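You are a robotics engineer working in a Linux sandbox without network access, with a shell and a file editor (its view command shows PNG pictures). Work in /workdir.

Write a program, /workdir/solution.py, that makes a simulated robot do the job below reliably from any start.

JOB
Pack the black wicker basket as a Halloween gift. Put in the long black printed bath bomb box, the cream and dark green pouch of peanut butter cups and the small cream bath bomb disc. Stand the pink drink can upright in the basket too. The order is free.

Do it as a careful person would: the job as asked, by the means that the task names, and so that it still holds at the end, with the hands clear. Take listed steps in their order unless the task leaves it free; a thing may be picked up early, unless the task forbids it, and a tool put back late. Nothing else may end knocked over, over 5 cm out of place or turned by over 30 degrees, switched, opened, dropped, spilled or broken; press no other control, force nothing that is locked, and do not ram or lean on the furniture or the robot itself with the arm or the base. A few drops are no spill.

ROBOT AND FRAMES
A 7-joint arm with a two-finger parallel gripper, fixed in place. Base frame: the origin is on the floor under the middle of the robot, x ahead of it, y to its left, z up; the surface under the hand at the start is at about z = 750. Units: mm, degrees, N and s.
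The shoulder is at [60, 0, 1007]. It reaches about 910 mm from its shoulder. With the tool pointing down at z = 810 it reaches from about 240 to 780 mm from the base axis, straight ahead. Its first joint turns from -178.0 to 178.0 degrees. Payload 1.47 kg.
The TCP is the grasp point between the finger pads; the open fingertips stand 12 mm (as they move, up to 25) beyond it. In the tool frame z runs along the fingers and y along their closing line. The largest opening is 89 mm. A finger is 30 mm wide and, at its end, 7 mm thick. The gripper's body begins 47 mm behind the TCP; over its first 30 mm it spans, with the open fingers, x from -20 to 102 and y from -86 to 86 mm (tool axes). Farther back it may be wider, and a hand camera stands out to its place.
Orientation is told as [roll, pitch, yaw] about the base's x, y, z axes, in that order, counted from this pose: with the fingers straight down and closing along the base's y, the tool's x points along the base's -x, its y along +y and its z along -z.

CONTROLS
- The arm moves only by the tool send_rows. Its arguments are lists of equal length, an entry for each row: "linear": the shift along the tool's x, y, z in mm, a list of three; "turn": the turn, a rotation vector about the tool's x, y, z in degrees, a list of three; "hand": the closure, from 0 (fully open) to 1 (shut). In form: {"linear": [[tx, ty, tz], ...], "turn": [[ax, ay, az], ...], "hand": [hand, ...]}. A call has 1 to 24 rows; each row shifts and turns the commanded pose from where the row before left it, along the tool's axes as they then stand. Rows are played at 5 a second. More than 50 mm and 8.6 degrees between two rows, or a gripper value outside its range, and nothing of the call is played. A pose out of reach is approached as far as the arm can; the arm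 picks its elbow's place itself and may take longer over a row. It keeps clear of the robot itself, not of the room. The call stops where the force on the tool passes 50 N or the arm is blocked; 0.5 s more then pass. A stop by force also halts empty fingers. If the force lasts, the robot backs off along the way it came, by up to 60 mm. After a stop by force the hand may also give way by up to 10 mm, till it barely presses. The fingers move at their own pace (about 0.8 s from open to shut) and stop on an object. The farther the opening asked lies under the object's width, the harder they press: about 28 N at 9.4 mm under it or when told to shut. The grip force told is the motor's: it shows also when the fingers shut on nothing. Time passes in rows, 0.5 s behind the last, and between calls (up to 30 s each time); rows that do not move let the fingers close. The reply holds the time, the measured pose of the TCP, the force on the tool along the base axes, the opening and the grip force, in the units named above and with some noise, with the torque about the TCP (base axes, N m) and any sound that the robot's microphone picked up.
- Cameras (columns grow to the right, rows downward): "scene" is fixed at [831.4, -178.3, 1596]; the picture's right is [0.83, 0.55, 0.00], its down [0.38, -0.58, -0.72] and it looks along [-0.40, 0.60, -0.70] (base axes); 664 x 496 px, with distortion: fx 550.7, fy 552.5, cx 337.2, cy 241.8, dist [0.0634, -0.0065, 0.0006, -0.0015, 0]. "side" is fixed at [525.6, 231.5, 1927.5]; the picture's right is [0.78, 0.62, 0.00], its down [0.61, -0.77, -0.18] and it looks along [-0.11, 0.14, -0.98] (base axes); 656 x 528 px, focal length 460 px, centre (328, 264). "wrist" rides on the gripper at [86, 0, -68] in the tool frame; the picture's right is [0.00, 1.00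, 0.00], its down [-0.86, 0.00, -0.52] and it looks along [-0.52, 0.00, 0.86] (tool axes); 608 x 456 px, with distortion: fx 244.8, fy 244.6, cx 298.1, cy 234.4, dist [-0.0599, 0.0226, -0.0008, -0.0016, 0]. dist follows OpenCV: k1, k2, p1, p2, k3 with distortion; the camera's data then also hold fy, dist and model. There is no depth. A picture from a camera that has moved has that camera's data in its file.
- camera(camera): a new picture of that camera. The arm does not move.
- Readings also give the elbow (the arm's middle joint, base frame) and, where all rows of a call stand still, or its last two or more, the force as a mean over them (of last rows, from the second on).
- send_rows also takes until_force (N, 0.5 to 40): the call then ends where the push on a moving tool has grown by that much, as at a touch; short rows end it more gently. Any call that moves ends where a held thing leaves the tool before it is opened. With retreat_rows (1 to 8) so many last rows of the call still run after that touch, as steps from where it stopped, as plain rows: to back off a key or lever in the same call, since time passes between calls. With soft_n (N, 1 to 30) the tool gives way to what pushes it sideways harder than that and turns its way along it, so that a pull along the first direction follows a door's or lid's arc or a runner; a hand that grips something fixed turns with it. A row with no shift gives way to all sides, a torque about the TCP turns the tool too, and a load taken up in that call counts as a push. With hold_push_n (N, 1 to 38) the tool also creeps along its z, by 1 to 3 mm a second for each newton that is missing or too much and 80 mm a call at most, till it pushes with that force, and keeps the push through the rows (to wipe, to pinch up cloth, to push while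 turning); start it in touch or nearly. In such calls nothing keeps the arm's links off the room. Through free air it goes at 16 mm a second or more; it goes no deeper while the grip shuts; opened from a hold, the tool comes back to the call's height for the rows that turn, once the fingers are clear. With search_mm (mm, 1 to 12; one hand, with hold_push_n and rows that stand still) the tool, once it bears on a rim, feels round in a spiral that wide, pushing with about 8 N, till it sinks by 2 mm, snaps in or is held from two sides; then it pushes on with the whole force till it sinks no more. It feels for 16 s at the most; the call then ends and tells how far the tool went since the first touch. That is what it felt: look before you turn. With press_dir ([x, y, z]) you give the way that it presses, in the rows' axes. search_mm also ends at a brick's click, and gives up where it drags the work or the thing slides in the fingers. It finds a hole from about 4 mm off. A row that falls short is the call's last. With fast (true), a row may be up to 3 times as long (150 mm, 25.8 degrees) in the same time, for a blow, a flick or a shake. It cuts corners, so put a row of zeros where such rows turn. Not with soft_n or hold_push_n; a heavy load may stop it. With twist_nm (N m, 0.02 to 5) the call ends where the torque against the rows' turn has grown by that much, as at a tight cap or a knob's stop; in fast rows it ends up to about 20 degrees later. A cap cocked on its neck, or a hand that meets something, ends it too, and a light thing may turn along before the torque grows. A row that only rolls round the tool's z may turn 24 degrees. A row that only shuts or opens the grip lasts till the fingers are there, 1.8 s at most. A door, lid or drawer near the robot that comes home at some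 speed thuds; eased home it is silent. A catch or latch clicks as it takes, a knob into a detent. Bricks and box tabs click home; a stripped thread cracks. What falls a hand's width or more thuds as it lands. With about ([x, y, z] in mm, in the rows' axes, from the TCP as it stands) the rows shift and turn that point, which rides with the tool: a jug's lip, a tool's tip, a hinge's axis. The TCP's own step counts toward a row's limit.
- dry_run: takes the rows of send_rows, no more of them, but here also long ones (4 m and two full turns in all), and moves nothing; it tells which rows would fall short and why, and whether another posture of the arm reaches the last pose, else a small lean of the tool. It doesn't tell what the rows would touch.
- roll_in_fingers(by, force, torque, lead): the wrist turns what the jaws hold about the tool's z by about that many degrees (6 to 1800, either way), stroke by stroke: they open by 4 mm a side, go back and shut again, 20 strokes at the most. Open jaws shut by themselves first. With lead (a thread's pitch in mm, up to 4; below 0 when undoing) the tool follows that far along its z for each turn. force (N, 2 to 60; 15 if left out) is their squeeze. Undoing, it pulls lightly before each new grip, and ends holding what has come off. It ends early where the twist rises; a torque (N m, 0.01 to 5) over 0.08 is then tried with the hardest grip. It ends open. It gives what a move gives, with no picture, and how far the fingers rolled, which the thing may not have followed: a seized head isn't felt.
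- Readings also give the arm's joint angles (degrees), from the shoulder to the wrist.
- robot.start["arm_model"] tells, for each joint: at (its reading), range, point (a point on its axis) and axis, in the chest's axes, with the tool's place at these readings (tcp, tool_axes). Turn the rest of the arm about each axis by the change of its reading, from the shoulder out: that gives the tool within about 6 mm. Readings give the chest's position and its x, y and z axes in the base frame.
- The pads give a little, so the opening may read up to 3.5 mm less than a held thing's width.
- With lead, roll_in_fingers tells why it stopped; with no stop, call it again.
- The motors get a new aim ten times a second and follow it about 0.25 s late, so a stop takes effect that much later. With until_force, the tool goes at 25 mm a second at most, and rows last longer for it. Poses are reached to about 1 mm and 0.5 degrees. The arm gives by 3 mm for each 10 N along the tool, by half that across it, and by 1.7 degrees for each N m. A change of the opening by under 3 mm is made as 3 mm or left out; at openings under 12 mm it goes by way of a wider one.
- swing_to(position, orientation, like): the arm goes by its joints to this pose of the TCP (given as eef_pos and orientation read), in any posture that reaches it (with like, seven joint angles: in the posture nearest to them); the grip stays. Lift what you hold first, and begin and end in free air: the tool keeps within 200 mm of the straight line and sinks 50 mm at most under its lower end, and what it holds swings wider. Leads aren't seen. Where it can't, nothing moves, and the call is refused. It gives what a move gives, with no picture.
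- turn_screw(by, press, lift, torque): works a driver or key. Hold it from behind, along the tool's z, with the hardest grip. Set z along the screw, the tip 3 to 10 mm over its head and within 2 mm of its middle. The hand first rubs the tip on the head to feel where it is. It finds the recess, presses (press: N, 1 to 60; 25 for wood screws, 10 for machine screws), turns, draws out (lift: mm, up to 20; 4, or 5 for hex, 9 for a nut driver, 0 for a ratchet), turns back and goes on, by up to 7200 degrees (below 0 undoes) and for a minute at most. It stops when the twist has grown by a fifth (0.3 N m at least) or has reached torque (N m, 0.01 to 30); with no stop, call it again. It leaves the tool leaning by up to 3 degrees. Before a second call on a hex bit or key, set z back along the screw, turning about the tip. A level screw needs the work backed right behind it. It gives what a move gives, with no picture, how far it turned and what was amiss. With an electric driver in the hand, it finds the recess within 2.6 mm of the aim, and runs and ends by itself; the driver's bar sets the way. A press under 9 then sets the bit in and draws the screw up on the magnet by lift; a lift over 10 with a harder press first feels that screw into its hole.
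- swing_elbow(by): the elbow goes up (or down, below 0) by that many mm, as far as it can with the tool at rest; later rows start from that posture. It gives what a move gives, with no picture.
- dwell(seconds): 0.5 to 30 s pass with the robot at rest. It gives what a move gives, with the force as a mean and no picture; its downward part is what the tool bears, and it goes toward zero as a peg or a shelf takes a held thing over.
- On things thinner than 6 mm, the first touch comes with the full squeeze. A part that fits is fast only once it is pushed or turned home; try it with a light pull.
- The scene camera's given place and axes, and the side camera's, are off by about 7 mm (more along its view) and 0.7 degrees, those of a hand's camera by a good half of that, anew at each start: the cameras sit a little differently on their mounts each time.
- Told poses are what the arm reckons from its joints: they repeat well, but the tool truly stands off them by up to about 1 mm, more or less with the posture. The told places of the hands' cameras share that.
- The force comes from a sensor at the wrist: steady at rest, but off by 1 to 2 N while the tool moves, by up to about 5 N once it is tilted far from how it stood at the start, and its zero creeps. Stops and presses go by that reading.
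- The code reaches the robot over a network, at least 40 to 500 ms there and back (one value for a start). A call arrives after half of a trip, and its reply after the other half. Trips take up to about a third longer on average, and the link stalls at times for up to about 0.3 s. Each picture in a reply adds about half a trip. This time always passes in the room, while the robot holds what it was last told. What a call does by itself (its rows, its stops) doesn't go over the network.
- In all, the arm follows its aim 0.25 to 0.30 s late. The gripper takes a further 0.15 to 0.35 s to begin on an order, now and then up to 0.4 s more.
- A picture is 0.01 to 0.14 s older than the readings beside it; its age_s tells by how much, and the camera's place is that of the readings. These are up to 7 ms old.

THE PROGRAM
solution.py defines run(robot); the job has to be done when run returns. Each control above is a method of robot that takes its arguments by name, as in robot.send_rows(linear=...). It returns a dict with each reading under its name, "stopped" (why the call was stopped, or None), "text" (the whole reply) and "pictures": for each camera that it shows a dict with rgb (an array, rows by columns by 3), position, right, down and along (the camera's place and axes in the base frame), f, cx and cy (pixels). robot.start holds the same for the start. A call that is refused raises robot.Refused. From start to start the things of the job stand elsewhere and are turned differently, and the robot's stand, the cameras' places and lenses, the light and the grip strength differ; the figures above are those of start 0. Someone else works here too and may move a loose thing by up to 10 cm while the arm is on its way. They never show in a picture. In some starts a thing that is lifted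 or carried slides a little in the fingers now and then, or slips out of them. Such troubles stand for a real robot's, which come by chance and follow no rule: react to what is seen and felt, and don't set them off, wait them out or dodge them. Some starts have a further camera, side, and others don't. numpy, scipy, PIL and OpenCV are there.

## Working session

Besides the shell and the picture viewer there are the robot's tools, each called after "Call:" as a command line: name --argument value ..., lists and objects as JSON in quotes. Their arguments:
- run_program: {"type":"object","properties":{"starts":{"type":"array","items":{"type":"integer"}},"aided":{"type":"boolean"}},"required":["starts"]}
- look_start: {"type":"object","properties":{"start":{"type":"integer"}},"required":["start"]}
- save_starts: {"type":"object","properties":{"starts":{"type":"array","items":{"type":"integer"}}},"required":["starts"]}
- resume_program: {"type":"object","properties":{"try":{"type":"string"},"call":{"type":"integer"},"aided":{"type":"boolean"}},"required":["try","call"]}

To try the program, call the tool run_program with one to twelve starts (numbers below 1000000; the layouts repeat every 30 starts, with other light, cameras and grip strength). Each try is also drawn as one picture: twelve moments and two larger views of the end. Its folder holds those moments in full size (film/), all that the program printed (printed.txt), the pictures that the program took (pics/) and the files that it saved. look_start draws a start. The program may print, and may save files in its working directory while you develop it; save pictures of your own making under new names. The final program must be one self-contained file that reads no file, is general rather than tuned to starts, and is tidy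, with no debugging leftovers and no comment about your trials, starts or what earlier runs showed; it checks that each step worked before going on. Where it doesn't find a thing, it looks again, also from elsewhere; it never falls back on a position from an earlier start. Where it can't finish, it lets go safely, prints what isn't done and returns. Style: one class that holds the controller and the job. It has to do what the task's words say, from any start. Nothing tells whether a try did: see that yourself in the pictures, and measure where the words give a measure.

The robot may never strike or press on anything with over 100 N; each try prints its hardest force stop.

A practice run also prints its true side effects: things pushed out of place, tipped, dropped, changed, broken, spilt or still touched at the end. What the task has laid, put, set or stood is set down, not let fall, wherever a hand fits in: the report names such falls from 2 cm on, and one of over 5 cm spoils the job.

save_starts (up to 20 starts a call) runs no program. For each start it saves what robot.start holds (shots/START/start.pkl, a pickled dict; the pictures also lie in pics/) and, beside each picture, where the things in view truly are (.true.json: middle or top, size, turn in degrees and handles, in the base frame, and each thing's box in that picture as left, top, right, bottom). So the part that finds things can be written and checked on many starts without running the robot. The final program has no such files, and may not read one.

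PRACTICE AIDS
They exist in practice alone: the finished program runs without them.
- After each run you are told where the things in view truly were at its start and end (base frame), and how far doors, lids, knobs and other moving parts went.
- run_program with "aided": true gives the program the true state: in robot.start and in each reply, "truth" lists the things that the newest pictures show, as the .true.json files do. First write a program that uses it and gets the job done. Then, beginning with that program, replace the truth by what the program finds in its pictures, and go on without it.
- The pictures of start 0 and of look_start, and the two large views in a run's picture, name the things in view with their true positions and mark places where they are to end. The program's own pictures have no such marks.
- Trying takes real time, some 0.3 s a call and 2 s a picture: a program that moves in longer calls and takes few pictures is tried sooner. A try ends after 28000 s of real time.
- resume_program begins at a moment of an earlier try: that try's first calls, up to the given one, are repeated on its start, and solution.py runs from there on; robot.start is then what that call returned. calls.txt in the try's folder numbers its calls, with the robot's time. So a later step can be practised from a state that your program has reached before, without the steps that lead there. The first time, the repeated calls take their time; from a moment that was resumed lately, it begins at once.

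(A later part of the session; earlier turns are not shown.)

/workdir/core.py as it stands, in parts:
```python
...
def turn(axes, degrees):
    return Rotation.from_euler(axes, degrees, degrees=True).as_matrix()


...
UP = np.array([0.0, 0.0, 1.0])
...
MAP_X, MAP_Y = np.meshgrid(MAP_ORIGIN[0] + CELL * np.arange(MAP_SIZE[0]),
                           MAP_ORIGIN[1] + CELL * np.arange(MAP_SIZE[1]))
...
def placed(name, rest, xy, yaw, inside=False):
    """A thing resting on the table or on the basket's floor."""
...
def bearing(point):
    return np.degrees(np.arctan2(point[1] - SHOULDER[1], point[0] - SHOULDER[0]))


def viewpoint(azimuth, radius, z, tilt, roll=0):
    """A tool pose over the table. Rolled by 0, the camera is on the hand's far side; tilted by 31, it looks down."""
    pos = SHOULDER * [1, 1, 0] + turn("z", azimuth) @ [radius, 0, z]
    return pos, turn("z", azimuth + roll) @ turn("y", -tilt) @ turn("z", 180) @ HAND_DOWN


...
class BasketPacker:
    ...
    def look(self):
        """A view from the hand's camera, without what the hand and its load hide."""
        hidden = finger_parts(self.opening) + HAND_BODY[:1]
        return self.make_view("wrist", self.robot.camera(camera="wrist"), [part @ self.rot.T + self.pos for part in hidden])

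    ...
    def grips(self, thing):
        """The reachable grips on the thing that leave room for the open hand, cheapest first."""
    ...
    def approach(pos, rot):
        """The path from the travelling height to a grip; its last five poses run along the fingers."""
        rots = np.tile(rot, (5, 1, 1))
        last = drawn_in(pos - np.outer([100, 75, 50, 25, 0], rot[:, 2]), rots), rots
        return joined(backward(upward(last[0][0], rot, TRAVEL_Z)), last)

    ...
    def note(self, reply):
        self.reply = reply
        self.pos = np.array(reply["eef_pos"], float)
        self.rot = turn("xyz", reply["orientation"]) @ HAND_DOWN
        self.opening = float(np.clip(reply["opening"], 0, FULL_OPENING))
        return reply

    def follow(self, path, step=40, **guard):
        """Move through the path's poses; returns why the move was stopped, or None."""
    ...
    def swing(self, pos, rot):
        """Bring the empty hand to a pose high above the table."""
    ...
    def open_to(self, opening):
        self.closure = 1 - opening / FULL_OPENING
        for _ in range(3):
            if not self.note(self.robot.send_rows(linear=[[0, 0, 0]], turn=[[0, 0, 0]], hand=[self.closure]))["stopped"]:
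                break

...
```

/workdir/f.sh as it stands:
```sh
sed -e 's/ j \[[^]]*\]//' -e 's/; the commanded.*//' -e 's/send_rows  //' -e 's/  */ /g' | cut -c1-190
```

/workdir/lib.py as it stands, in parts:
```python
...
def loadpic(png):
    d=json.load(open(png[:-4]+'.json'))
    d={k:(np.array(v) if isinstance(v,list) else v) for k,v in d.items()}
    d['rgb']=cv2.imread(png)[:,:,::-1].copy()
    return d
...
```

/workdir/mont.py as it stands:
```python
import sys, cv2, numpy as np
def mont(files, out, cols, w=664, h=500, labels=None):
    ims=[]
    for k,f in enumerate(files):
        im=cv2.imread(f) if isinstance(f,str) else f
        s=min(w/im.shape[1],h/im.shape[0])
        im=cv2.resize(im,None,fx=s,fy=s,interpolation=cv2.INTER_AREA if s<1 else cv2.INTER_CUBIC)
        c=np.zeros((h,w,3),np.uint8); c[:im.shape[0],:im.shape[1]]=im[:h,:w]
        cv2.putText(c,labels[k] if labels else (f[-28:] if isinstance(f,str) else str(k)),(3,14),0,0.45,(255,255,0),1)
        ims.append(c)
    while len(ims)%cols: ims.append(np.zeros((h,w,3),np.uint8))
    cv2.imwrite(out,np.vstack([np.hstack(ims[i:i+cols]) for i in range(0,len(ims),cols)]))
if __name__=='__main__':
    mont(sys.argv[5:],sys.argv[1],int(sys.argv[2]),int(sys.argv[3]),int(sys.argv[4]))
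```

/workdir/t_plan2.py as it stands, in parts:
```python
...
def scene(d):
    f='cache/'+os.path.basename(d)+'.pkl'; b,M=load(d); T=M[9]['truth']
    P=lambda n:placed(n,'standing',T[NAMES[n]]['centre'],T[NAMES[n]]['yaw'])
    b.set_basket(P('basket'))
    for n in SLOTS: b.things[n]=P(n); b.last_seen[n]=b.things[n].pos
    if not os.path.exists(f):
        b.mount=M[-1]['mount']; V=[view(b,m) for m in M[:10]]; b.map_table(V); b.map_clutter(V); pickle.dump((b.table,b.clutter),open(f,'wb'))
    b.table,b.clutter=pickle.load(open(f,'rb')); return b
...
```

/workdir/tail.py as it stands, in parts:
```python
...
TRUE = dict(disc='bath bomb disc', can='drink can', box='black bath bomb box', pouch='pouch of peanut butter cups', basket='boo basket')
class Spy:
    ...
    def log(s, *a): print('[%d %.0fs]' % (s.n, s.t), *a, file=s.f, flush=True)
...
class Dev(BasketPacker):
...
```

Call:
run_program --starts '[12,13,14,16,17,18,19,20]' --aided true

```text
start 12: the program ran to its end; ended at 261 s after 116 calls; force stops 0; side effects: peanut pouch was dropped, not set down; pouch of peanut butter cups was let fall 22 cm into its place; picture: runs/011_start12/film.png
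truly, at the start (base frame, mm): black bath bomb box middle [547.0, 596.0, 804.0], turned -164.0 degrees; boo basket middle [484.0, 244.0, 846.0], turned 135.0 degrees; pouch of peanut butter cups middle [793.0, 127.0, 847.0], turned 171.0 degrees; drink can middle [300.0, 505.0, 807.0], turned 69.0 degrees; basket top [484.0, 244.0, 756.0], turned 135.0 degrees; bath bomb disc middle [269.0, 378.0, 773.0], turned 136.0 degrees
truly, at the end (base frame, mm): black bath bomb box middle [433.0, 227.0, 813.0], turned -62.0 degrees; boo basket middle [484.0, 244.0, 846.0], turned 135.0 degrees; pouch of peanut butter cups middle [519.0, 162.0, 825.0]; drink can middle [483.0, 333.0, 813.0], turned 39.0 degrees; basket top [484.0, 244.0, 756.0], turned 135.0 degrees; bath bomb disc middle [371.0, 270.0, 779.0], turned 16.0 degrees
truly, parts that move: bath bomb box flap turns from 0 (shut) to 150 (open) degrees: 0 at the start, 0 to 0 on the way, 0 at the end; ink pad lid turns from 0 (shut) to 180 (open) degrees: 180 at the start, 180 to 180 on the way, 180 at the end
The basket is packed.

start 13: the program ran to its end; ended at 272 s after 118 calls; force stops 0; side effects: none; picture: runs/011_start13/film.png
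truly, at the start (base frame, mm): black bath bomb box middle [843.0, -163.0, 804.0], turned -14.0 degrees; boo basket middle [515.0, -70.0, 846.0], turned 90.0 degrees; pouch of peanut butter cups middle [576.0, -316.0, 847.0], turned 174.0 degrees; drink can middle [762.0, 232.0, 807.0], turned 173.0 degrees; basket top [515.0, -70.0, 756.0], turned 90.0 degrees; bath bomb disc middle [438.0, 402.0, 773.0], turned 180.0 degrees
truly, at the end (base frame, mm): black bath bomb box middle [498.0, -68.0, 810.0], turned -99.0 degrees; boo basket middle [515.0, -70.0, 846.0], turned 90.0 degrees; pouch of peanut butter cups middle [605.0, -138.0, 848.0]; drink can middle [576.0, -6.0, 813.0], turned 138.0 degrees; basket top [515.0, -70.0, 756.0], turned 90.0 degrees; bath bomb disc middle [455.0, 20.0, 779.0], turned -180.0 degrees
truly, parts that move: ink pad lid turns from 0 (shut) to 180 (open) degrees: 180 at the start, 180 to 180 on the way, 180 at the end; kitchen scale tare button slides from 0 (shut) to 2 (open) mm: -0 at the start, -0 to -0 on the way, -0 at the end; bath bomb box flap turns from 0 (shut) to 150 (open) degrees: 0 at the start, 0 to 0 on the way, 0 at the end
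The basket is packed.

start 14: the program ran to its end; ended at 464 s after 242 calls; force stops 0; side effects: peanut pouch was dropped, not set down; pouch of peanut butter cups was let fall 9 cm into its place; picture: runs/011_start14/film.png
truly, at the start (base frame, mm): black bath bomb box middle [566.0, 593.0, 804.0], turned -43.0 degrees; boo basket middle [414.0, 244.0, 846.0], turned 135.0 degrees; pouch of peanut butter cups middle [786.0, 84.0, 847.0], turned -139.0 degrees; drink can middle [322.0, 602.0, 807.0], turned 68.0 degrees; basket top [414.0, 244.0, 756.0], turned 135.0 degrees; bath bomb disc middle [139.0, 397.0, 773.0], turned -144.0 degrees
truly, at the end (base frame, mm): black bath bomb box middle [376.0, 232.0, 810.0], turned -61.0 degrees; boo basket middle [414.0, 244.0, 846.0], turned 135.0 degrees; pouch of peanut butter cups middle [408.0, 188.0, 954.0]; drink can middle [403.0, 332.0, 813.0], turned -154.0 degrees; basket top [414.0, 244.0, 756.0], turned 135.0 degrees; bath bomb disc middle [326.0, 258.0, 779.0], turned 133.0 degrees
truly, parts that move: bath bomb box flap turns from 0 (shut) to 150 (open) degrees: 0 at the start, 0 to 0 on the way, 0 at the end; ink pad lid turns from 0 (shut) to 180 (open) degrees: 180 at the start, 180 to 180 on the way, 180 at the end; pumpkin lamp button slides from 0 (shut) to 2 (open) mm: -0 at the start, -0 to -0 on the way, -0 at the end
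Setback: stopped in row 12: the held thing left the tool; the commanded pose is now the me
Setback: the bath bomb box is not seen where it was put.
Setback: not found: bath bomb box.
Setback: not found: bath bomb box.
Setback: not found: bath bomb box.
Not packed: bath bomb box

start 16: the program ran to its end; ended at 328 s after 151 calls; force stops 0; side effects: none; picture: runs/011_start16/film.png
truly, at the start (base frame, mm): black bath bomb box middle [515.0, 622.0, 804.0], turned -162.0 degrees; boo basket middle [378.0, 279.0, 846.0], turned 135.0 degrees; pouch of peanut butter cups middle [767.0, 140.0, 847.0], turned -143.0 degrees; drink can middle [398.0, 680.0, 807.0], turned -140.0 degrees; basket top [378.0, 279.0, 756.0], turned 135.0 degrees; bath bomb disc middle [-15.0, 598.0, 773.0], turned -72.0 degrees
truly, at the end (base frame, mm): black bath bomb box middle [360.0, 278.0, 810.0], turned -54.0 degrees; boo basket middle [378.0, 279.0, 846.0], turned 135.0 degrees; pouch of peanut butter cups middle [452.0, 288.0, 850.0]; drink can middle [371.0, 369.0, 813.0], turned -5.0 degrees; basket top [378.0, 279.0, 756.0], turned 135.0 degrees; bath bomb disc middle [291.0, 293.0, 779.0], turned -43.0 degrees; bath bomb box flap middle [435.0, 176.0, 809.0], turned to 0.0 degrees (shut 0.0, open 150.0)
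truly, parts that move: bath bomb box flap turns from 0 (shut) to 150 (open) degrees: 0 at the start, 0 to 0 on the way, 0 at the end; ink pad lid turns from 0 (shut) to 180 (open) degrees: 180 at the start, 180 to 180 on the way, 180 at the end; kitchen scale tare button slides from 0 (shut) to 2 (open) mm: -0 at the start, -0 to -0 on the way, -0 at the end; pumpkin lamp button slides from 0 (shut) to 2 (open) mm: -0 at the start, -0 to -0 on the way, -0 at the end
Setback: the drink can is not where it was.
The basket is packed.

start 17: the program ran to its end; ended at 248 s after 117 calls; force stops 0; side effects: none; picture: runs/011_start17/film.png
truly, at the start (base frame, mm): black bath bomb box middle [704.0, 525.0, 804.0], turned 31.0 degrees; boo basket middle [414.0, 315.0, 846.0], turned 135.0 degrees; pouch of peanut butter cups middle [816.0, 86.0, 847.0], turned -146.0 degrees; drink can middle [54.0, 657.0, 807.0], turned -13.0 degrees; basket top [414.0, 315.0, 756.0], turned 135.0 degrees; bath bomb disc middle [134.0, 501.0, 773.0], turned -65.0 degrees
truly, at the end (base frame, mm): black bath bomb box middle [398.0, 305.0, 810.0], turned 126.0 degrees; boo basket middle [414.0, 315.0, 846.0], turned 135.0 degrees; pouch of peanut butter cups middle [498.0, 307.0, 851.0]; drink can middle [414.0, 397.0, 813.0], turned 93.0 degrees; basket top [414.0, 315.0, 756.0], turned 135.0 degrees; bath bomb disc middle [326.0, 328.0, 779.0], turned -45.0 degrees; bath bomb box flap middle [323.0, 407.0, 809.0], turned to 0.0 degrees (shut 0.0, open 150.0)
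truly, parts that move: ink pad lid turns from 0 (shut) to 180 (open) degrees: 180 at the start, 180 to 180 on the way, 180 at the end; bath bomb box flap turns from 0 (shut) to 150 (open) degrees: 0 at the start, 0 to 0 on the way, 0 at the end; pumpkin lamp button slides from 0 (shut) to 2 (open) mm: -0 at the start, -0 to -0 on the way, -0 at the end
The basket is packed.

start 18: the program ran to its end; ended at 238 s after 114 calls; force stops 0; side effects: none; picture: runs/011_start18/film.png
truly, at the start (base frame, mm): black bath bomb box middle [636.0, 514.0, 804.0], turned 175.0 degrees; boo basket middle [449.0, 279.0, 846.0], turned 135.0 degrees; pouch of peanut butter cups middle [772.0, 114.0, 847.0], turned 117.0 degrees; drink can middle [387.0, 696.0, 807.0], turned 135.0 degrees; basket top [449.0, 279.0, 756.0], turned 135.0 degrees; bath bomb disc middle [247.0, 448.0, 773.0], turned 87.0 degrees
truly, at the end (base frame, mm): black bath bomb box middle [428.0, 280.0, 810.0], turned -55.0 degrees; boo basket middle [449.0, 279.0, 846.0], turned 135.0 degrees; pouch of peanut butter cups middle [528.0, 260.0, 851.0]; drink can middle [445.0, 366.0, 813.0], turned 119.0 degrees; basket top [449.0, 279.0, 756.0], turned 135.0 degrees; bath bomb disc middle [342.0, 301.0, 779.0], turned 14.0 degrees; bath bomb box flap middle [502.0, 177.0, 809.0], turned to 0.0 degrees (shut 0.0, open 150.0)
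truly, parts that move: bath bomb box flap turns from 0 (shut) to 150 (open) degrees: 0 at the start, 0 to 0 on the way, 0 at the end; ink pad lid turns from 0 (shut) to 180 (open) degrees: 180 at the start, 180 to 180 on the way, 180 at the end; pumpkin lamp button slides from 0 (shut) to 2 (open) mm: -0 at the start, -0 to -0 on the way, -0 at the end
The basket is packed.

start 19: the program ran to its end; ended at 348 s after 148 calls; force stops 0; side effects: none; picture: runs/011_start19/film.png
truly, at the start (base frame, mm): black bath bomb box middle [809.0, -44.0, 804.0], turned 72.0 degrees; boo basket middle [415.0, -20.0, 846.0], turned 90.0 degrees; pouch of peanut butter cups middle [524.0, -309.0, 847.0], turned -170.0 degrees; drink can middle [447.0, 368.0, 807.0], turned -93.0 degrees; basket top [415.0, -20.0, 756.0], turned 90.0 degrees; bath bomb disc middle [337.0, 334.0, 773.0], turned 33.0 degrees
truly, at the end (base frame, mm): black bath bomb box middle [406.0, -34.0, 810.0], turned 81.0 degrees; boo basket middle [415.0, -20.0, 846.0], turned 90.0 degrees; pouch of peanut butter cups middle [461.0, -70.0, 849.0]; drink can middle [479.0, 48.0, 813.0], turned -132.0 degrees; basket top [415.0, -20.0, 756.0], turned 90.0 degrees; bath bomb disc middle [353.0, 67.0, 779.0], turned 180.0 degrees; bath bomb box flap middle [427.0, 91.0, 809.0], turned to 0.0 degrees (shut 0.0, open 150.0)
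truly, parts that move: bath bomb box flap turns from 0 (shut) to 150 (open) degrees: 0 at the start, 0 to 0 on the way, 0 at the end; ink pad lid turns from 0 (shut) to 180 (open) degrees: 180 at the start, 180 to 180 on the way, 180 at the end; pumpkin lamp button slides from 0 (shut) to 2 (open) mm: -0 at the start, -0 to -0 on the way, -0 at the end
Setback: the drink can is not where it was.
The basket is packed.

start 20: the program ran to its end; ended at 274 s after 118 calls; force stops 0; side effects: peanut pouch was dropped, not set down; pouch of peanut butter cups was let fall 17 cm into its place; picture: runs/011_start20/film.png
truly, at the start (base frame, mm): black bath bomb box middle [730.0, 435.0, 804.0], turned 107.0 degrees; boo basket middle [484.0, 244.0, 846.0], turned 135.0 degrees; pouch of peanut butter cups middle [845.0, 55.0, 847.0], turned -56.0 degrees; drink can middle [316.0, 480.0, 807.0], turned -24.0 degrees; basket top [484.0, 244.0, 756.0], turned 135.0 degrees; bath bomb disc middle [210.0, 575.0, 773.0], turned 126.0 degrees
truly, at the end (base frame, mm): black bath bomb box middle [436.0, 204.0, 812.0], turned -54.0 degrees; boo basket middle [484.0, 244.0, 846.0], turned 135.0 degrees; pouch of peanut butter cups middle [573.0, 238.0, 796.0]; drink can middle [476.0, 320.0, 813.0], turned 78.0 degrees; basket top [484.0, 244.0, 756.0], turned 135.0 degrees; bath bomb disc middle [407.0, 201.0, 764.0], turned -59.0 degrees; bath bomb box flap middle [511.0, 102.0, 811.0], turned to -0.0 degrees (shut 0.0, open 150.0)
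truly, parts that move: ink pad lid turns from 0 (shut) to 180 (open) degrees: 180 at the start, 180 to 180 on the way, 180 at the end; bath bomb box flap turns from 0 (shut) to 150 (open) degrees: 0 at the start, 0 to 0 on the way, -0 at the end
The basket is packed.
```

```bash
cd /workdir; for s in 12 20 14; do echo "== $s"; awk '/PLAN.*pouch/{f=1} f' runs/011_start$s/log.txt | grep -vE "refit 2|find |refit 1|unmoved" | head -16 | sh f.sh; done; for s in 13 16 17 18 19; do grep -E "after|open_to 89" runs/011_start$s/log.txt | tail -2| sh f.sh; done
```

```text
== 12
[93 206s] PLAN uv [66. 49.] pouch standing tilt 15 lean 0 w 2 room 76.0 cost 16 37 1s
[101 220s] last pouch s [790. 125.] y173 q0.75-0.12 bare0.13 px25026 green0.05 ERR [2.7 2.3] yaw 2 tilt 0 z 847.0
[103 222s] open_to 0 tcp [789.6 125.1 912.2] open 1.6 gf 25 | at [793.0, 127.0, 846.0] tilt None slide [ 3. -2.3 2.8]
[103 222s] LOW 161:10 184:12 207:13 230:14 253:199
[107 232s] lower tcp [ 565.5 232.2 1164.1] open 1.6 gf 25 | at [565.0, 235.0, 1085.0] tilt None slide [-1.6 1. 14.9]
[109 245s] STOP row 19: FORCE [565.7, 233.2, 921.2] [-0.4, -0.6, 0.4] open 1.6
[110 247s] open_to 89.0 tcp [565.4 233.3 919.7] open 88.4 gf 0 | at [577.0, 253.0, 852.0] tilt None slide [11.1 19.6 6.4]
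[111 249s] after tcp [565.4 233.2 985.5] open 88.4 gf 0 | at [592.0, 256.0, 908.0] tilt None [-0.6, -0.2, -2.4]
[113 255s] MOVED black bath bomb box [465.0, 245.0, 810.0] -54.0 -> [433.0, 227.0, 813.0] -62.0 19 tcp [512.6, 216.8, 1130.3]
[116 260s] PRINT The basket is packed.
[116 260s] END real 484
== 20
[95 215s] PLAN uv [66. 49.] pouch standing tilt 15 lean -15 w 2 room 98.0 cost 65 86 1s
[103 230s] last pouch s [848. 53.] y310 q0.81-0.17 bare0.10 px37426 green0.06 ERR [3.6 0.5] yaw 6 tilt 0 z 847.0
[105 232s] open_to 0 tcp [847.2 52.5 910.9] open 1.5 gf 25 | at [848.0, 55.0, 846.0] tilt None slide [-0.9 14.6 -1.3]
[105 232s] LOW 60:113 250:232
[109 244s] lower tcp [ 567.6 235.5 1180.3] open 1.5 gf 25 | at [565.0, 242.0, 1116.0] tilt None slide [ 6.7 -0. 1.8]
[111 259s] STOP row 20: FORCE [565.0, 229.0, 913.8] [0.8, -0.3, 0.0] open 1.1
[112 261s] MOVED black bath bomb box [472.0, 227.0, 810.0] -53.0 -> [463.0, 220.0, 810.0] -59.0 0 tcp [564.6, 229.4, 913.2]
[112 261s] open_to 89.0 tcp [564.6 229.4 913.2] open 88.9 gf 0 | at [542.0, 198.0, 851.0] tilt None slide [-16.1 -34.7 -6.5]
[113 262s] after tcp [564. 228.5 978. ] open 88.5 gf 0 | at [539.0, 194.0, 896.0] tilt None [0.8, -0.2, -2.6]
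[115 269s] MOVED black bath bomb box [462.0, 219.0, 810.0] -59.0 -> [436.0, 204.0, 812.0] -54.0 28 tcp [511.0, 212.5, 1129.3]
[115 269s] MOVED bath bomb disc [433.0, 216.0, 779.0] -59.0 -> [407.0, 201.0, 764.0] -59.0 90 tcp [511.0, 212.5, 1129.3]
[118 274s] PRINT The basket is packed.
[118 274s] END real 531
== 14
[137 282s] PLAN uv [63.2 51.9] pouch standing tilt 15 lean 0 w 2 room 98.0 cost 19 36 1s
[145 296s] last pouch s [785. 82.] y226 q0.58-0.16 bare0.17 px34141 green0.05 ERR [2.2 0.4] yaw 5 tilt 0 z 847.0
[147 299s] open_to 0 tcp [784.2 82. 912.2] open 1.5 gf 24 | at [785.0, 84.0, 846.0] tilt None slide [ 1.4 -0.8 2.4]
[147 299s] LOW 43:144 253:209
[151 307s] lower tcp [ 492.1 237. 1164.6] open 1.3 gf 25 | at [498.0, 232.0, 1086.0] tilt None slide [ 3.3 -0.3 15.8]
[153 321s] STOP row 18: FORCE [493.5, 236.1, 921.5] [0.4, -0.4, 1.0] open 1.5
[154 322s] open_to 89.0 tcp [493.2 236.4 921.2] open 88.3 gf 0 | at [494.0, 207.0, 853.0] tilt None slide [19.1 20.6 9.2]
[155 324s] MOVED black bath bomb box [390.0, 242.0, 810.0] -53.0 -> [376.0, 232.0, 810.0] -61.0 0 tcp [492.8, 236.5, 986.1]
[155 324s] after tcp [492.8 236.5 986.1] open 88.3 gf 0 | at [473.0, 198.0, 910.0] tilt None [0.0, 0.0, -2.6]
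[160 332s] PRINT Setback: the bath bomb box is not seen where it was put.
[183 364s] after tcp [ 304.1 458.7 1149.7] open 88.8 gf 0 | at [408.0, 188.0, 954.0] tilt None [0.0, 0.0, 0.0]
[187 375s] NOTFOUND box s in [310. 337.] y123 q0.26-0.17 bare0.00 px3146 ERR [124.2 -1.8] yaw 4 tilt 0 z 810.0 belief 0.21 next 0.05 standing [1074.5 330.9]
[187 375s] PRINT Setback: not found: bath bomb box.
[210 406s] after tcp [ 237.2 488.8 1150.3] open 88.8 gf 0 | at [408.0, 188.0, 954.0] tilt None [-0.2, 0.0, 0.1]
[214 417s] NOTFOUND box s in [315. 332.] y122 q0.31-0.23 bare0.00 px3369 ERR [117.2 -1.8] yaw 3 tilt 0 z 810.0 belief 0.20 next 0.09 standing [481.1 219.4]
[214 417s] PRINT Setback: not found: bath bomb box.
[112 261s] open_to 89.0 tcp [ 564.4 -136.6 909. ] open 88.8 gf 0 | at [597.0, -138.0, 847.0] tilt None slide [ 1.3 -32.5 -4.2]
[113 263s] after tcp [ 563.7 -135.9 974.3] open 88.8 gf 0 | at [604.0, -138.0, 848.0] tilt None [0.0, 0.0, -0.1]
[145 313s] open_to 89.0 tcp [458.8 270.4 905.4] open 88.9 gf 0 | at [449.0, 285.0, 849.0] tilt None slide [17.7 3.4 -2.2]
[146 315s] after tcp [458.7 270.7 968.9] open 88.9 gf 0 | at [452.0, 288.0, 850.0] tilt None [0.1, 0.3, 0.3]
[111 235s] open_to 89.0 tcp [495.3 299.9 911.7] open 88.8 gf 0 | at [495.0, 304.0, 851.0] tilt None slide [ 5.5 2. -4.9]
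[112 236s] after tcp [494.4 300.3 975.7] open 88.8 gf 0 | at [498.0, 307.0, 851.0] tilt None [-0.5, 0.2, 0.8]
[108 228s] open_to 89.0 tcp [530.2 268.7 923.2] open 88.3 gf 0 | at [528.0, 261.0, 851.0] tilt None slide [3.9 5.6 6.7]
[109 230s] after tcp [530. 269.2 988. ] open 88.3 gf 0 | at [528.0, 260.0, 851.0] tilt None [0.1, 0.4, -0.7]
[142 337s] open_to 89.0 tcp [466.3 -84.8 906.1] open 88.9 gf 0 | at [461.0, -70.0, 849.0] tilt None slide [-14.7 5.3 -0.4]
[143 339s] after tcp [466.3 -84.7 969.8] open 88.9 gf 0 | at [461.0, -70.0, 849.0] tilt None [0.0, 0.3, 0.3]
```

View /workdir/runs/011_start12/film.png

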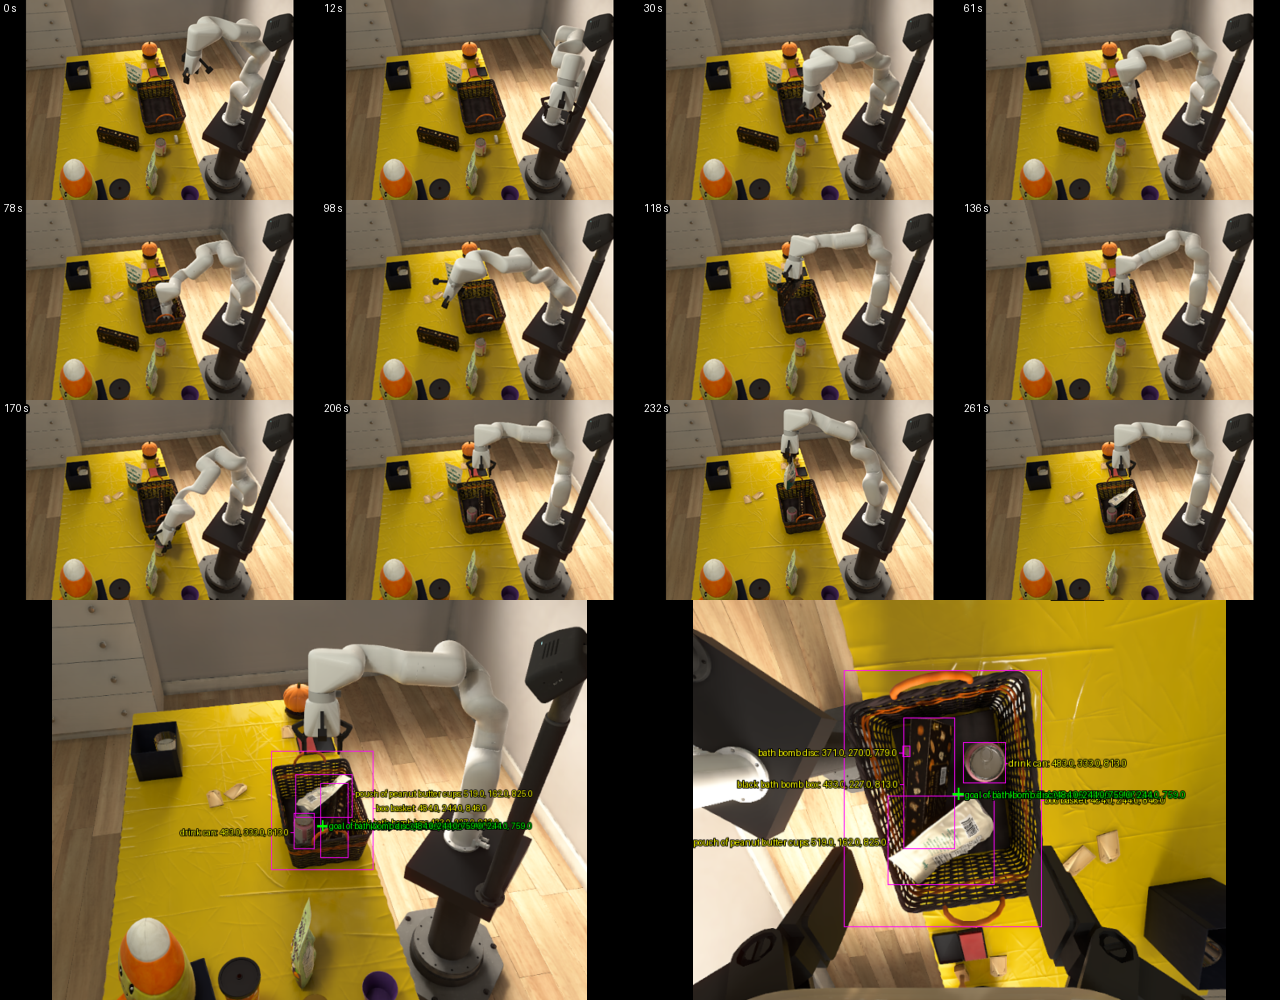

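```bash
cd /workdir && tail -14 runs/011_start12/calls.txt | cut -c1-100; cat > solution.py <<'E'
import numpy as np
def run(robot):
    def show(tag):
        r = robot.dwell(seconds=0.6)
        p = robot.camera(camera='wrist'); robot.camera(camera='scene')
        print(tag, r['eef_pos'], r['mean force'], r['opening'], [t['centre'] for t in p.get('truth', []) if 'peanut' in t['name']])
    show('closed')
    for o in (20, 50, 89):
        robot.send_rows(linear=[[0,0,0]], turn=[[0,0,0]], hand=[1-o/89]); show(o)
    for k in range(2):
        robot.send_rows(linear=[[0,0,-10]]*3, turn=[[0,0,0]]*3, hand=[0]*3); show('up')
E
```

```text
103 222.4 s send_rows
104 223.8 s send_rows
105 229.3 s send_rows
106 231.6 s send_rows
107 231.7 s camera
108 240.7 s send_rows
109 245.2 s send_rows
110 247.1 s send_rows
111 248.9 s send_rows
112 250.8 s send_rows
113 255.4 s swing_to
114 255.6 s camera
115 260.3 s swing_to
116 260.5 s camera
```

Call:
resume_program --try "011_start12" --call 109 --aided true

```text
start 12: the program ran to its end; ended at 262 s after 23 calls; force stops 0; side effects: peanut pouch is still touched; picture: runs/012_start12/film.png
truly, at the start (base frame, mm): black bath bomb box middle [547.0, 596.0, 804.0], turned -164.0 degrees; boo basket middle [484.0, 244.0, 846.0], turned 135.0 degrees; pouch of peanut butter cups middle [793.0, 127.0, 847.0], turned 171.0 degrees; drink can middle [300.0, 505.0, 807.0], turned 69.0 degrees; basket top [484.0, 244.0, 756.0], turned 135.0 degrees; bath bomb disc middle [269.0, 378.0, 773.0], turned 136.0 degrees
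truly, at the end (base frame, mm): black bath bomb box middle [465.0, 245.0, 810.0], turned -54.0 degrees; boo basket middle [484.0, 244.0, 846.0], turned 135.0 degrees; pouch of peanut butter cups middle [600.0, 243.0, 900.0]; drink can middle [483.0, 333.0, 813.0], turned 39.0 degrees; basket top [484.0, 244.0, 756.0], turned 135.0 degrees; bath bomb disc middle [373.0, 272.0, 779.0], turned 15.0 degrees; bath bomb box flap middle [540.0, 143.0, 809.0], turned to -0.0 degrees (shut 0.0, open 150.0); wooden gift tag middle [834.0, 269.0, 752.0], turned 85.0 degrees; wooden gift tag middle [873.0, 343.0, 752.0], turned 143.0 degrees; ink pad middle [774.0, -89.0, 757.0], turned 135.0 degrees; ink pad lid middle [723.0, -140.0, 753.0], turned to 180.0 degrees (shut 0.0, open 180.0)
truly, parts that move: bath bomb box flap turns from 0 (shut) to 150 (open) degrees: 0 at the start, 0 to 0 on the way, -0 at the end; ink pad lid turns from 0 (shut) to 180 (open) degrees: 180 at the start, 180 to 180 on the way, 180 at the end
closed [565.6, 233.4, 921.7] [-0.27, -0.38, 0.71] 1.6 [[563.0, 243.0, 851.0]]
20 [565.9, 233.2, 920.5] [-0.41, -0.61, 0.03] 20.0 [[565.0, 248.0, 852.0]]
50 [565.9, 233.2, 920.5] [-0.46, -0.63, 0.1] 50.0 [[568.0, 250.0, 851.0]]
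89 [565.8, 233.2, 920.3] [-0.64, -0.71, -0.55] 88.8 [[577.0, 253.0, 852.0]]
up [569.2, 225.8, 948.9] [-0.11, -0.38, -2.34] 88.4 [[595.0, 248.0, 871.0]]
up [572.8, 219.8, 977.6] [-0.6, -0.24, -2.16] 88.4 [[600.0, 243.0, 900.0]]
```

```bash
cd /workdir && python - <<'E'
from lib import *
from mont import mont
d='runs/012_start12'; W=sorted(glob.glob(d+'/pics/*wrist.png'))[-6:]; S=sorted(glob.glob(d+'/pics/*scene.png'))[-6:]
ims=[W[i] for i in (0,2,3,5)]
for i in (0,2,3,5):
    p=loadpic(S[i]); q=np.c_[p['right'],p['down'],p['along']].T@(np.array([570,240,930])-p['position']); c=(p['cx']+p['f']*q[0]/q[2],p['cy']+p['f']*q[1]/q[2])
    ims.append(cv2.getRectSubPix(cv2.imread(S[i]),(152,114),c))
mont([ims[k] for k in (0,4,1,5,2,6,3,7)],'v/a.png',2,560,400)
E
```

```text
(no output)
```

View /workdir/v/a.png

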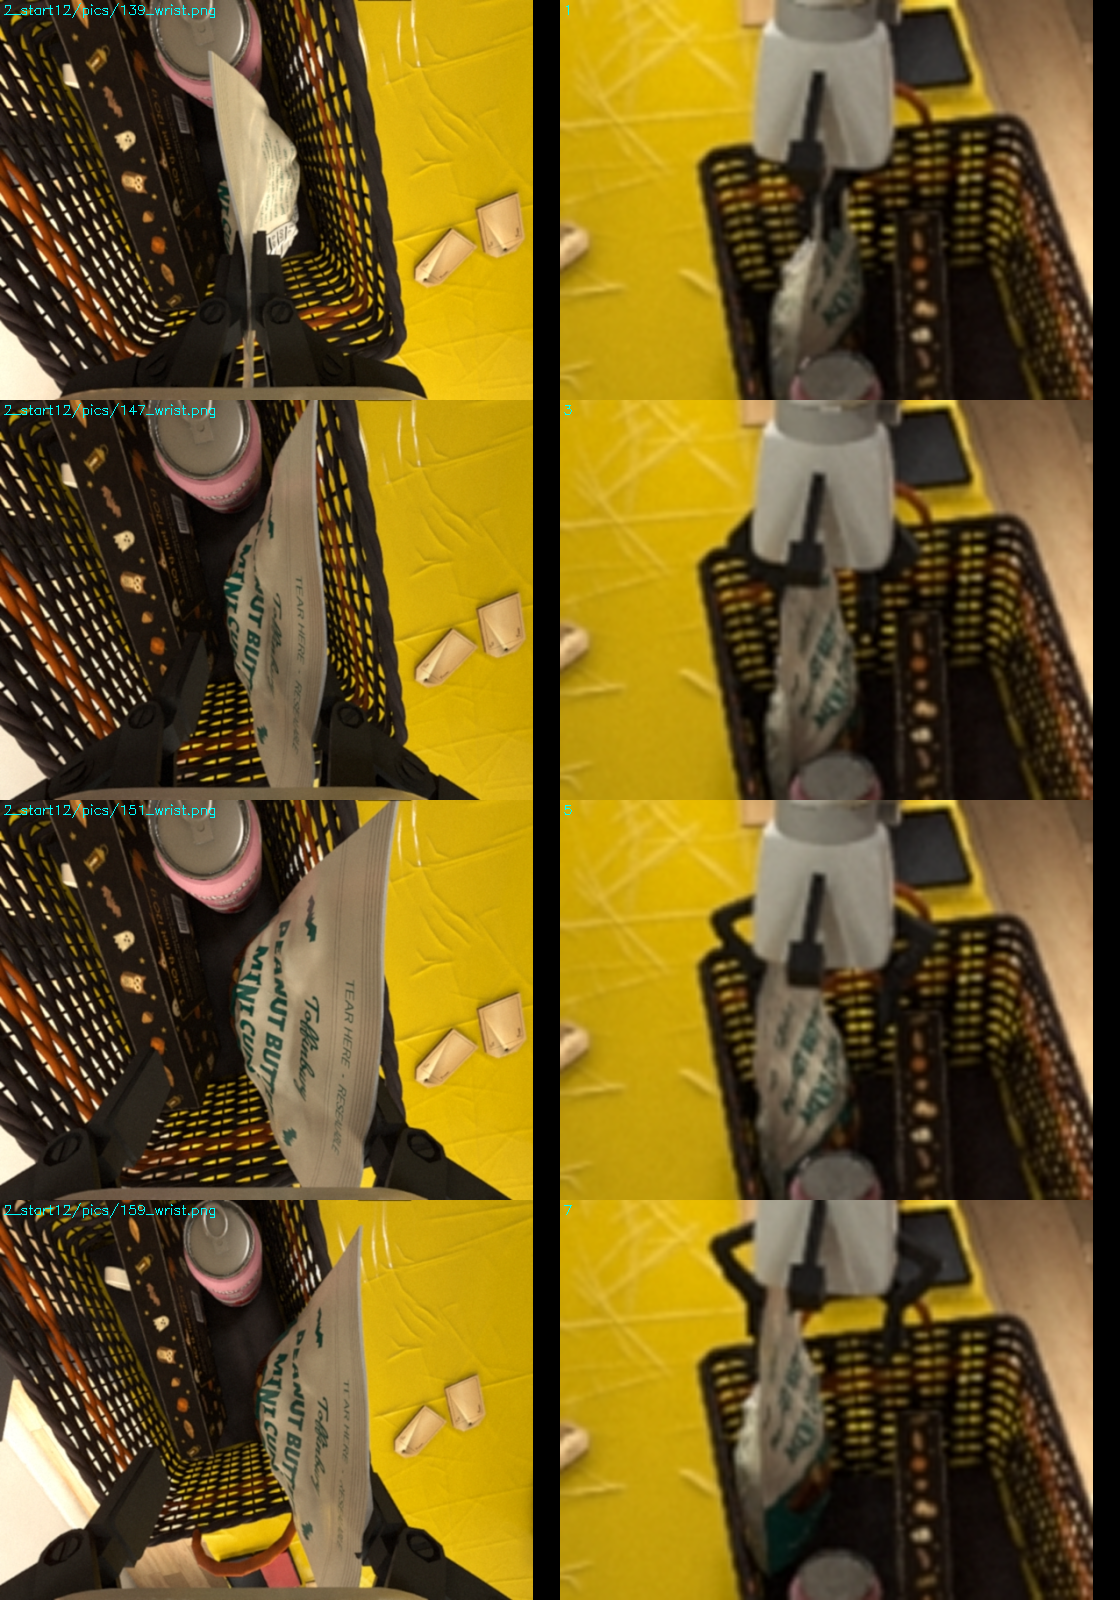

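```bash
cd /workdir && for s in 12 13 14 16 17 18 19 20; do awk '/PLAN.*pouch/{f=1} f' runs/011_start$s/log.txt | grep -E "PLAN|open_to 0|lower" | head -3 | sed -e 's/.*\(tilt [-0-9]* lean [-0-9]*\).*/\1/' -e 's/.*open_to 0 tcp \[\([^]]*\)\].*slide/grip \1 slide/' -e 's/.*lower.*slide/hang/' | tr -s ' ' | tr '\n' ' '; echo " <- $s"; done
cat > exp_pouch.py <<'E'

def run(robot):
    spy = Spy(robot); d = Dev(spy); T = spy.th; spy.busy = TRUE['pouch']
    d.clutter = np.zeros(MAP_X.shape, np.float32); d.mount = np.zeros(6); opn = lambda o: BasketPacker.open_to(d, o)
    for az in (-45, 45):
        if TRUE['pouch'] in T: break
        d.swing(*viewpoint(bearing(d.pos) + az, 450, 1230, 33)); d.look()
    t = T[TRUE['pouch']]; p = placed('pouch', 'standing', t['centre'], t['yaw'])
    def load(): return -d.note(spy.dwell(seconds=0.6))['mean force'][2]
    def go(pos, rot, **k): return d.follow(([pos], [rot]), **k)
    def free(pos, rot, zero):
        go(pos + 65 * UP, rot, step=13); v = load() - zero
        if v > 1: go(pos, rot, step=13)
        return v < 1
    try:
        g = [g for g in d.grips(p) if g.lean == 0][0]; rot = g.rot; xy = g.pos * [1, 1, 0]
        d.swing(*[a[0] for a in d.approach(g.pos, rot)]); opn(89); go(xy + 1020 * UP, rot); zero = load(); spy.log('tilt', g.tilt)
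        for h in HEIGHTS:
            pos = xy + (750 + h) * UP; go(pos, rot, step=20); opn(0); o = d.opening
            s1 = go(pos + 100 * UP, rot, step=20); go(pos + 100 * UP + 60 * rot[:, 1], rot, step=25); go(pos + 100 * UP, rot, step=25); w = load() - zero; d.look(); c = T[TRUE['pouch']]['centre']
            go(pos + 30 * UP, rot, step=20); go(pos - 10 * UP, rot, step=3, until_force=3); pos = d.pos; res = 'stuck'
            opn(89)
            if free(pos, rot, zero): res = 'free'
            elif go(pos - 20 * UP, rot, step=5) or free(pos, rot, zero): res = 'push20'
            elif go(pos - 40 * UP, rot, step=5) or free(pos, rot, zero): res = 'push40'
            elif go(pos, turn('z', 25) @ rot) or go(pos, turn('z', -25) @ rot) or go(pos, rot) or free(pos, rot, zero): res = 'roll'
            elif go(pos + 30 * rot[:, 1], rot, step=8) or go(pos - 30 * rot[:, 1], rot, step=8) or go(pos, rot, step=8) or free(pos, rot, zero): res = 'side'
            d.look(); c2 = T[TRUE['pouch']]['centre']; spy.log('RES h', h, 'open %.1f w %.1f hang %.0f down %.0f' % (o, w, 947 - c[2], pos[2] - 750), res, c2)
            if res == 'stuck' or c2[2] < 825: break
            xy = (np.array(c2) + rot[:, 0] * 0) * [1, 1, 0]
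    except Exception: spy.log(traceback.format_exc())
E
(cat core.py tail.py; echo "HEIGHTS = (172, 168, 164, 160, 164, 168, 160, 156)"; cat exp_pouch.py) > solution.py
python - <<'E'
import cv2
im=cv2.imread('/workdir/runs/012_start12/pics/159_wrist.png')[300:456,330:540]; cv2.imwrite('/workdir/v/a.png',cv2.resize((255*(im/255)**0.6).astype('uint8'),None,fx=3,fy=3,interpolation=cv2.INTER_CUBIC))
E
```

```text
tilt 15 lean 0 grip 789.6 125.1 912.2 slide [ 3. -2.3 2.8] hang [-1.6 1. 14.9]  <- 12
tilt -5 lean -12 grip 573.5 -318. 914.4 slide [1.3 9.1 2.8] hang [-2.3 -1.8 23. ]  <- 13
tilt 15 lean 0 grip 784.2 82. 912.2 slide [ 1.4 -0.8 2.4] hang [ 3.3 -0.3 15.8]  <- 14
tilt 10 lean 0 grip 767.1 137.7 908.9 slide [ 0.3 -1.1 1.3] hang [ 0.5 0.2 17.3]  <- 16
tilt 20 lean 0 grip 815.9 83.1 914.6 slide [ 0.7 -1.1 1.8] hang [-0.7 -0. 16.3]  <- 17
tilt 20 lean 0 grip 772.7 111.6 914.1 slide [-0.5 -0.6 0.8] hang [ 1.1 -1. 13.2]  <- 18
tilt 0 lean 0 grip 521.6 -310.7 904.7 slide [ 0.7 -1.5 1.2] hang [-0.2 -1.5 8.7]  <- 19
tilt 15 lean -15 grip 847.2 52.5 910.9 slide [-0.9 14.6 -1.3] hang [ 6.7 -0. 1.8]  <- 20
```

View /workdir/v/a.png

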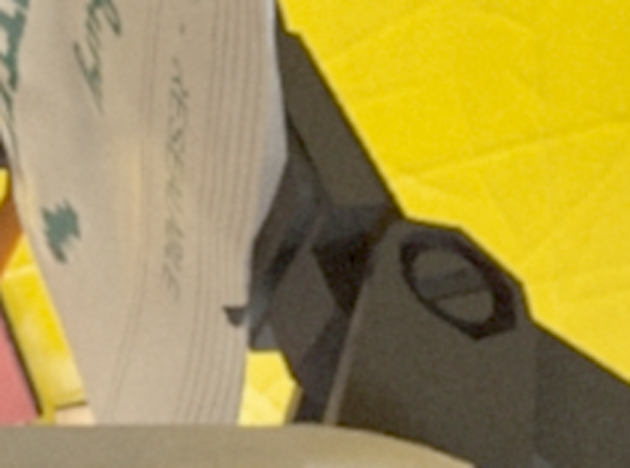

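Call:
run_program --starts '[2,8,13,25]' --aided true

```text
start 2: the program ran to its end; ended at 6 s after 3 calls; force stops 0; side effects: none; picture: runs/013_start2/film.png
truly, at the start (base frame, mm): black bath bomb box middle [578.0, 571.0, 804.0], turned -24.0 degrees; boo basket middle [449.0, 279.0, 846.0], turned 135.0 degrees; pouch of peanut butter cups middle [735.0, 137.0, 847.0], turned -53.0 degrees; drink can middle [185.0, 515.0, 807.0], turned 11.0 degrees; basket top [449.0, 279.0, 756.0], turned 135.0 degrees; bath bomb disc middle [158.0, 415.0, 773.0], turned 162.0 degrees
truly, at the end (base frame, mm): black bath bomb box middle [578.0, 571.0, 804.0], turned -24.0 degrees; boo basket middle [449.0, 279.0, 846.0], turned 135.0 degrees; pouch of peanut butter cups middle [735.0, 137.0, 847.0], turned -53.0 degrees; drink can middle [185.0, 515.0, 807.0], turned 11.0 degrees; basket top [449.0, 279.0, 756.0], turned 135.0 degrees; bath bomb disc middle [158.0, 415.0, 773.0], turned 162.0 degrees; ink pad middle [738.0, -54.0, 757.0], turned 135.0 degrees; wooden gift tag middle [799.0, 304.0, 752.0], turned 85.0 degrees; ink pad lid middle [687.0, -105.0, 753.0], turned to 180.0 degrees (shut 0.0, open 180.0); wooden gift tag middle [856.0, -85.0, 752.0], turned 129.0 degrees; wooden gift tag middle [838.0, 378.0, 752.0], turned 143.0 degrees; boo stamp middle [774.0, -159.0, 786.0], turned 145.0 degrees
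truly, parts that move: ink pad lid turns from 0 (shut) to 180 (open) degrees: 180 at the start, 180 to 180 on the way, 180 at the end

start 8: the program ran to its end; ended at 97 s after 64 calls; force stops 0; side effects: peanut pouch was dropped, not set down; pouch of peanut butter cups was let fall 14 cm into its place; picture: runs/013_start8/film.png
truly, at the start (base frame, mm): black bath bomb box middle [790.0, -140.0, 804.0], turned 37.0 degrees; boo basket middle [415.0, -120.0, 846.0], turned 90.0 degrees; pouch of peanut butter cups middle [384.0, -402.0, 847.0], turned 171.0 degrees; drink can middle [394.0, 344.0, 807.0], turned -123.0 degrees; basket top [415.0, -120.0, 756.0], turned 90.0 degrees; bath bomb disc middle [337.0, 226.0, 773.0], turned 41.0 degrees
truly, at the end (base frame, mm): black bath bomb box middle [790.0, -140.0, 804.0], turned 37.0 degrees; boo basket middle [415.0, -120.0, 846.0], turned 90.0 degrees; pouch of peanut butter cups middle [336.0, -360.0, 774.0]; drink can middle [394.0, 344.0, 807.0], turned -123.0 degrees; basket top [415.0, -120.0, 756.0], turned 90.0 degrees; bath bomb disc middle [337.0, 226.0, 773.0], turned 41.0 degrees; ink pad middle [384.0, -560.0, 757.0], turned 90.0 degrees; ink pad lid middle [312.0, -560.0, 753.0], turned to 180.0 degrees (shut 0.0, open 180.0); boo stamp middle [335.0, -660.0, 786.0], turned 100.0 degrees; wooden gift tag middle [445.0, -665.0, 752.0], turned 84.0 degrees; pumpkin lamp middle [375.0, -800.0, 824.0], turned 90.0 degrees; wooden gift tag middle [680.0, -350.0, 752.0], turned 40.0 degrees
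truly, parts that move: ink pad lid turns from 0 (shut) to 180 (open) degrees: 180 at the start, 180 to 180 on the way, 180 at the end; pumpkin lamp button slides from 0 (shut) to 2 (open) mm: -0 at the start, -0 to -0 on the way, -0 at the end

start 13: the program ran to its end; ended at 56 s after 35 calls; force stops 0; side effects: none; picture: runs/013_start13/film.png
truly, at the start (base frame, mm): black bath bomb box middle [843.0, -163.0, 804.0], turned -14.0 degrees; boo basket middle [515.0, -70.0, 846.0], turned 90.0 degrees; pouch of peanut butter cups middle [576.0, -316.0, 847.0], turned 174.0 degrees; drink can middle [762.0, 232.0, 807.0], turned 173.0 degrees; basket top [515.0, -70.0, 756.0], turned 90.0 degrees; bath bomb disc middle [438.0, 402.0, 773.0], turned 180.0 degrees
truly, at the end (base frame, mm): black bath bomb box middle [843.0, -163.0, 804.0], turned -14.0 degrees; boo basket middle [515.0, -70.0, 846.0], turned 90.0 degrees; pouch of peanut butter cups middle [557.0, -489.0, 777.0]; drink can middle [762.0, 232.0, 807.0], turned 173.0 degrees; basket top [515.0, -70.0, 756.0], turned 90.0 degrees; bath bomb disc middle [438.0, 402.0, 773.0], turned 180.0 degrees; ink pad middle [483.0, -511.0, 757.0], turned 90.0 degrees; ink pad lid middle [411.0, -511.0, 753.0], turned to 180.0 degrees (shut 0.0, open 180.0); wooden gift tag middle [780.0, -300.0, 752.0], turned 40.0 degrees; wooden gift tag middle [545.0, -615.0, 752.0], turned 84.0 degrees; boo stamp middle [435.0, -610.0, 786.0], turned 100.0 degrees; wooden gift tag middle [860.0, -275.0, 752.0], turned 98.0 degrees; pumpkin lamp middle [475.0, -750.0, 824.0], turned 90.0 degrees
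truly, parts that move: ink pad lid turns from 0 (shut) to 180 (open) degrees: 180 at the start, 180 to 180 on the way, 180 at the end; pumpkin lamp button slides from 0 (shut) to 2 (open) mm: -0 at the start, -0 to -0 on the way, -0 at the end

start 25: the program ran to its end; ended at 13 s after 8 calls; force stops 0; side effects: peanut pouch is still touched; picture: runs/013_start25/film.png
truly, at the start (base frame, mm): black bath bomb box middle [660.0, 538.0, 804.0], turned 30.0 degrees; boo basket middle [414.0, 315.0, 846.0], turned 135.0 degrees; pouch of peanut butter cups middle [707.0, 178.0, 847.0], turned 83.0 degrees; drink can middle [421.0, 742.0, 807.0], turned 102.0 degrees; basket top [414.0, 315.0, 756.0], turned 135.0 degrees; bath bomb disc middle [216.0, 512.0, 773.0], turned -39.0 degrees
truly, at the end (base frame, mm): black bath bomb box middle [660.0, 538.0, 804.0], turned 30.0 degrees; boo basket middle [414.0, 315.0, 846.0], turned 135.0 degrees; pouch of peanut butter cups middle [707.0, 175.0, 937.0]; drink can middle [421.0, 742.0, 807.0], turned 102.0 degrees; basket top [414.0, 315.0, 756.0], turned 135.0 degrees; bath bomb disc middle [216.0, 512.0, 773.0], turned -39.0 degrees; wooden gift tag middle [764.0, 339.0, 752.0], turned 85.0 degrees; ink pad middle [703.0, -18.0, 757.0], turned 135.0 degrees; ink pad lid middle [652.0, -69.0, 753.0], turned to 180.0 degrees (shut 0.0, open 180.0); wooden gift tag middle [820.0, -50.0, 752.0], turned 129.0 degrees; wooden gift tag middle [803.0, 414.0, 752.0], turned 143.0 degrees; boo stamp middle [739.0, -124.0, 786.0], turned 145.0 degrees
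truly, parts that move: ink pad lid turns from 0 (shut) to 180 (open) degrees: 180 at the start, 180 to 180 on the way, 180 at the end; bath bomb box flap turns from 0 (shut) to 150 (open) degrees: 0 at the start, 0 to 0 on the way, 0 at the end
```

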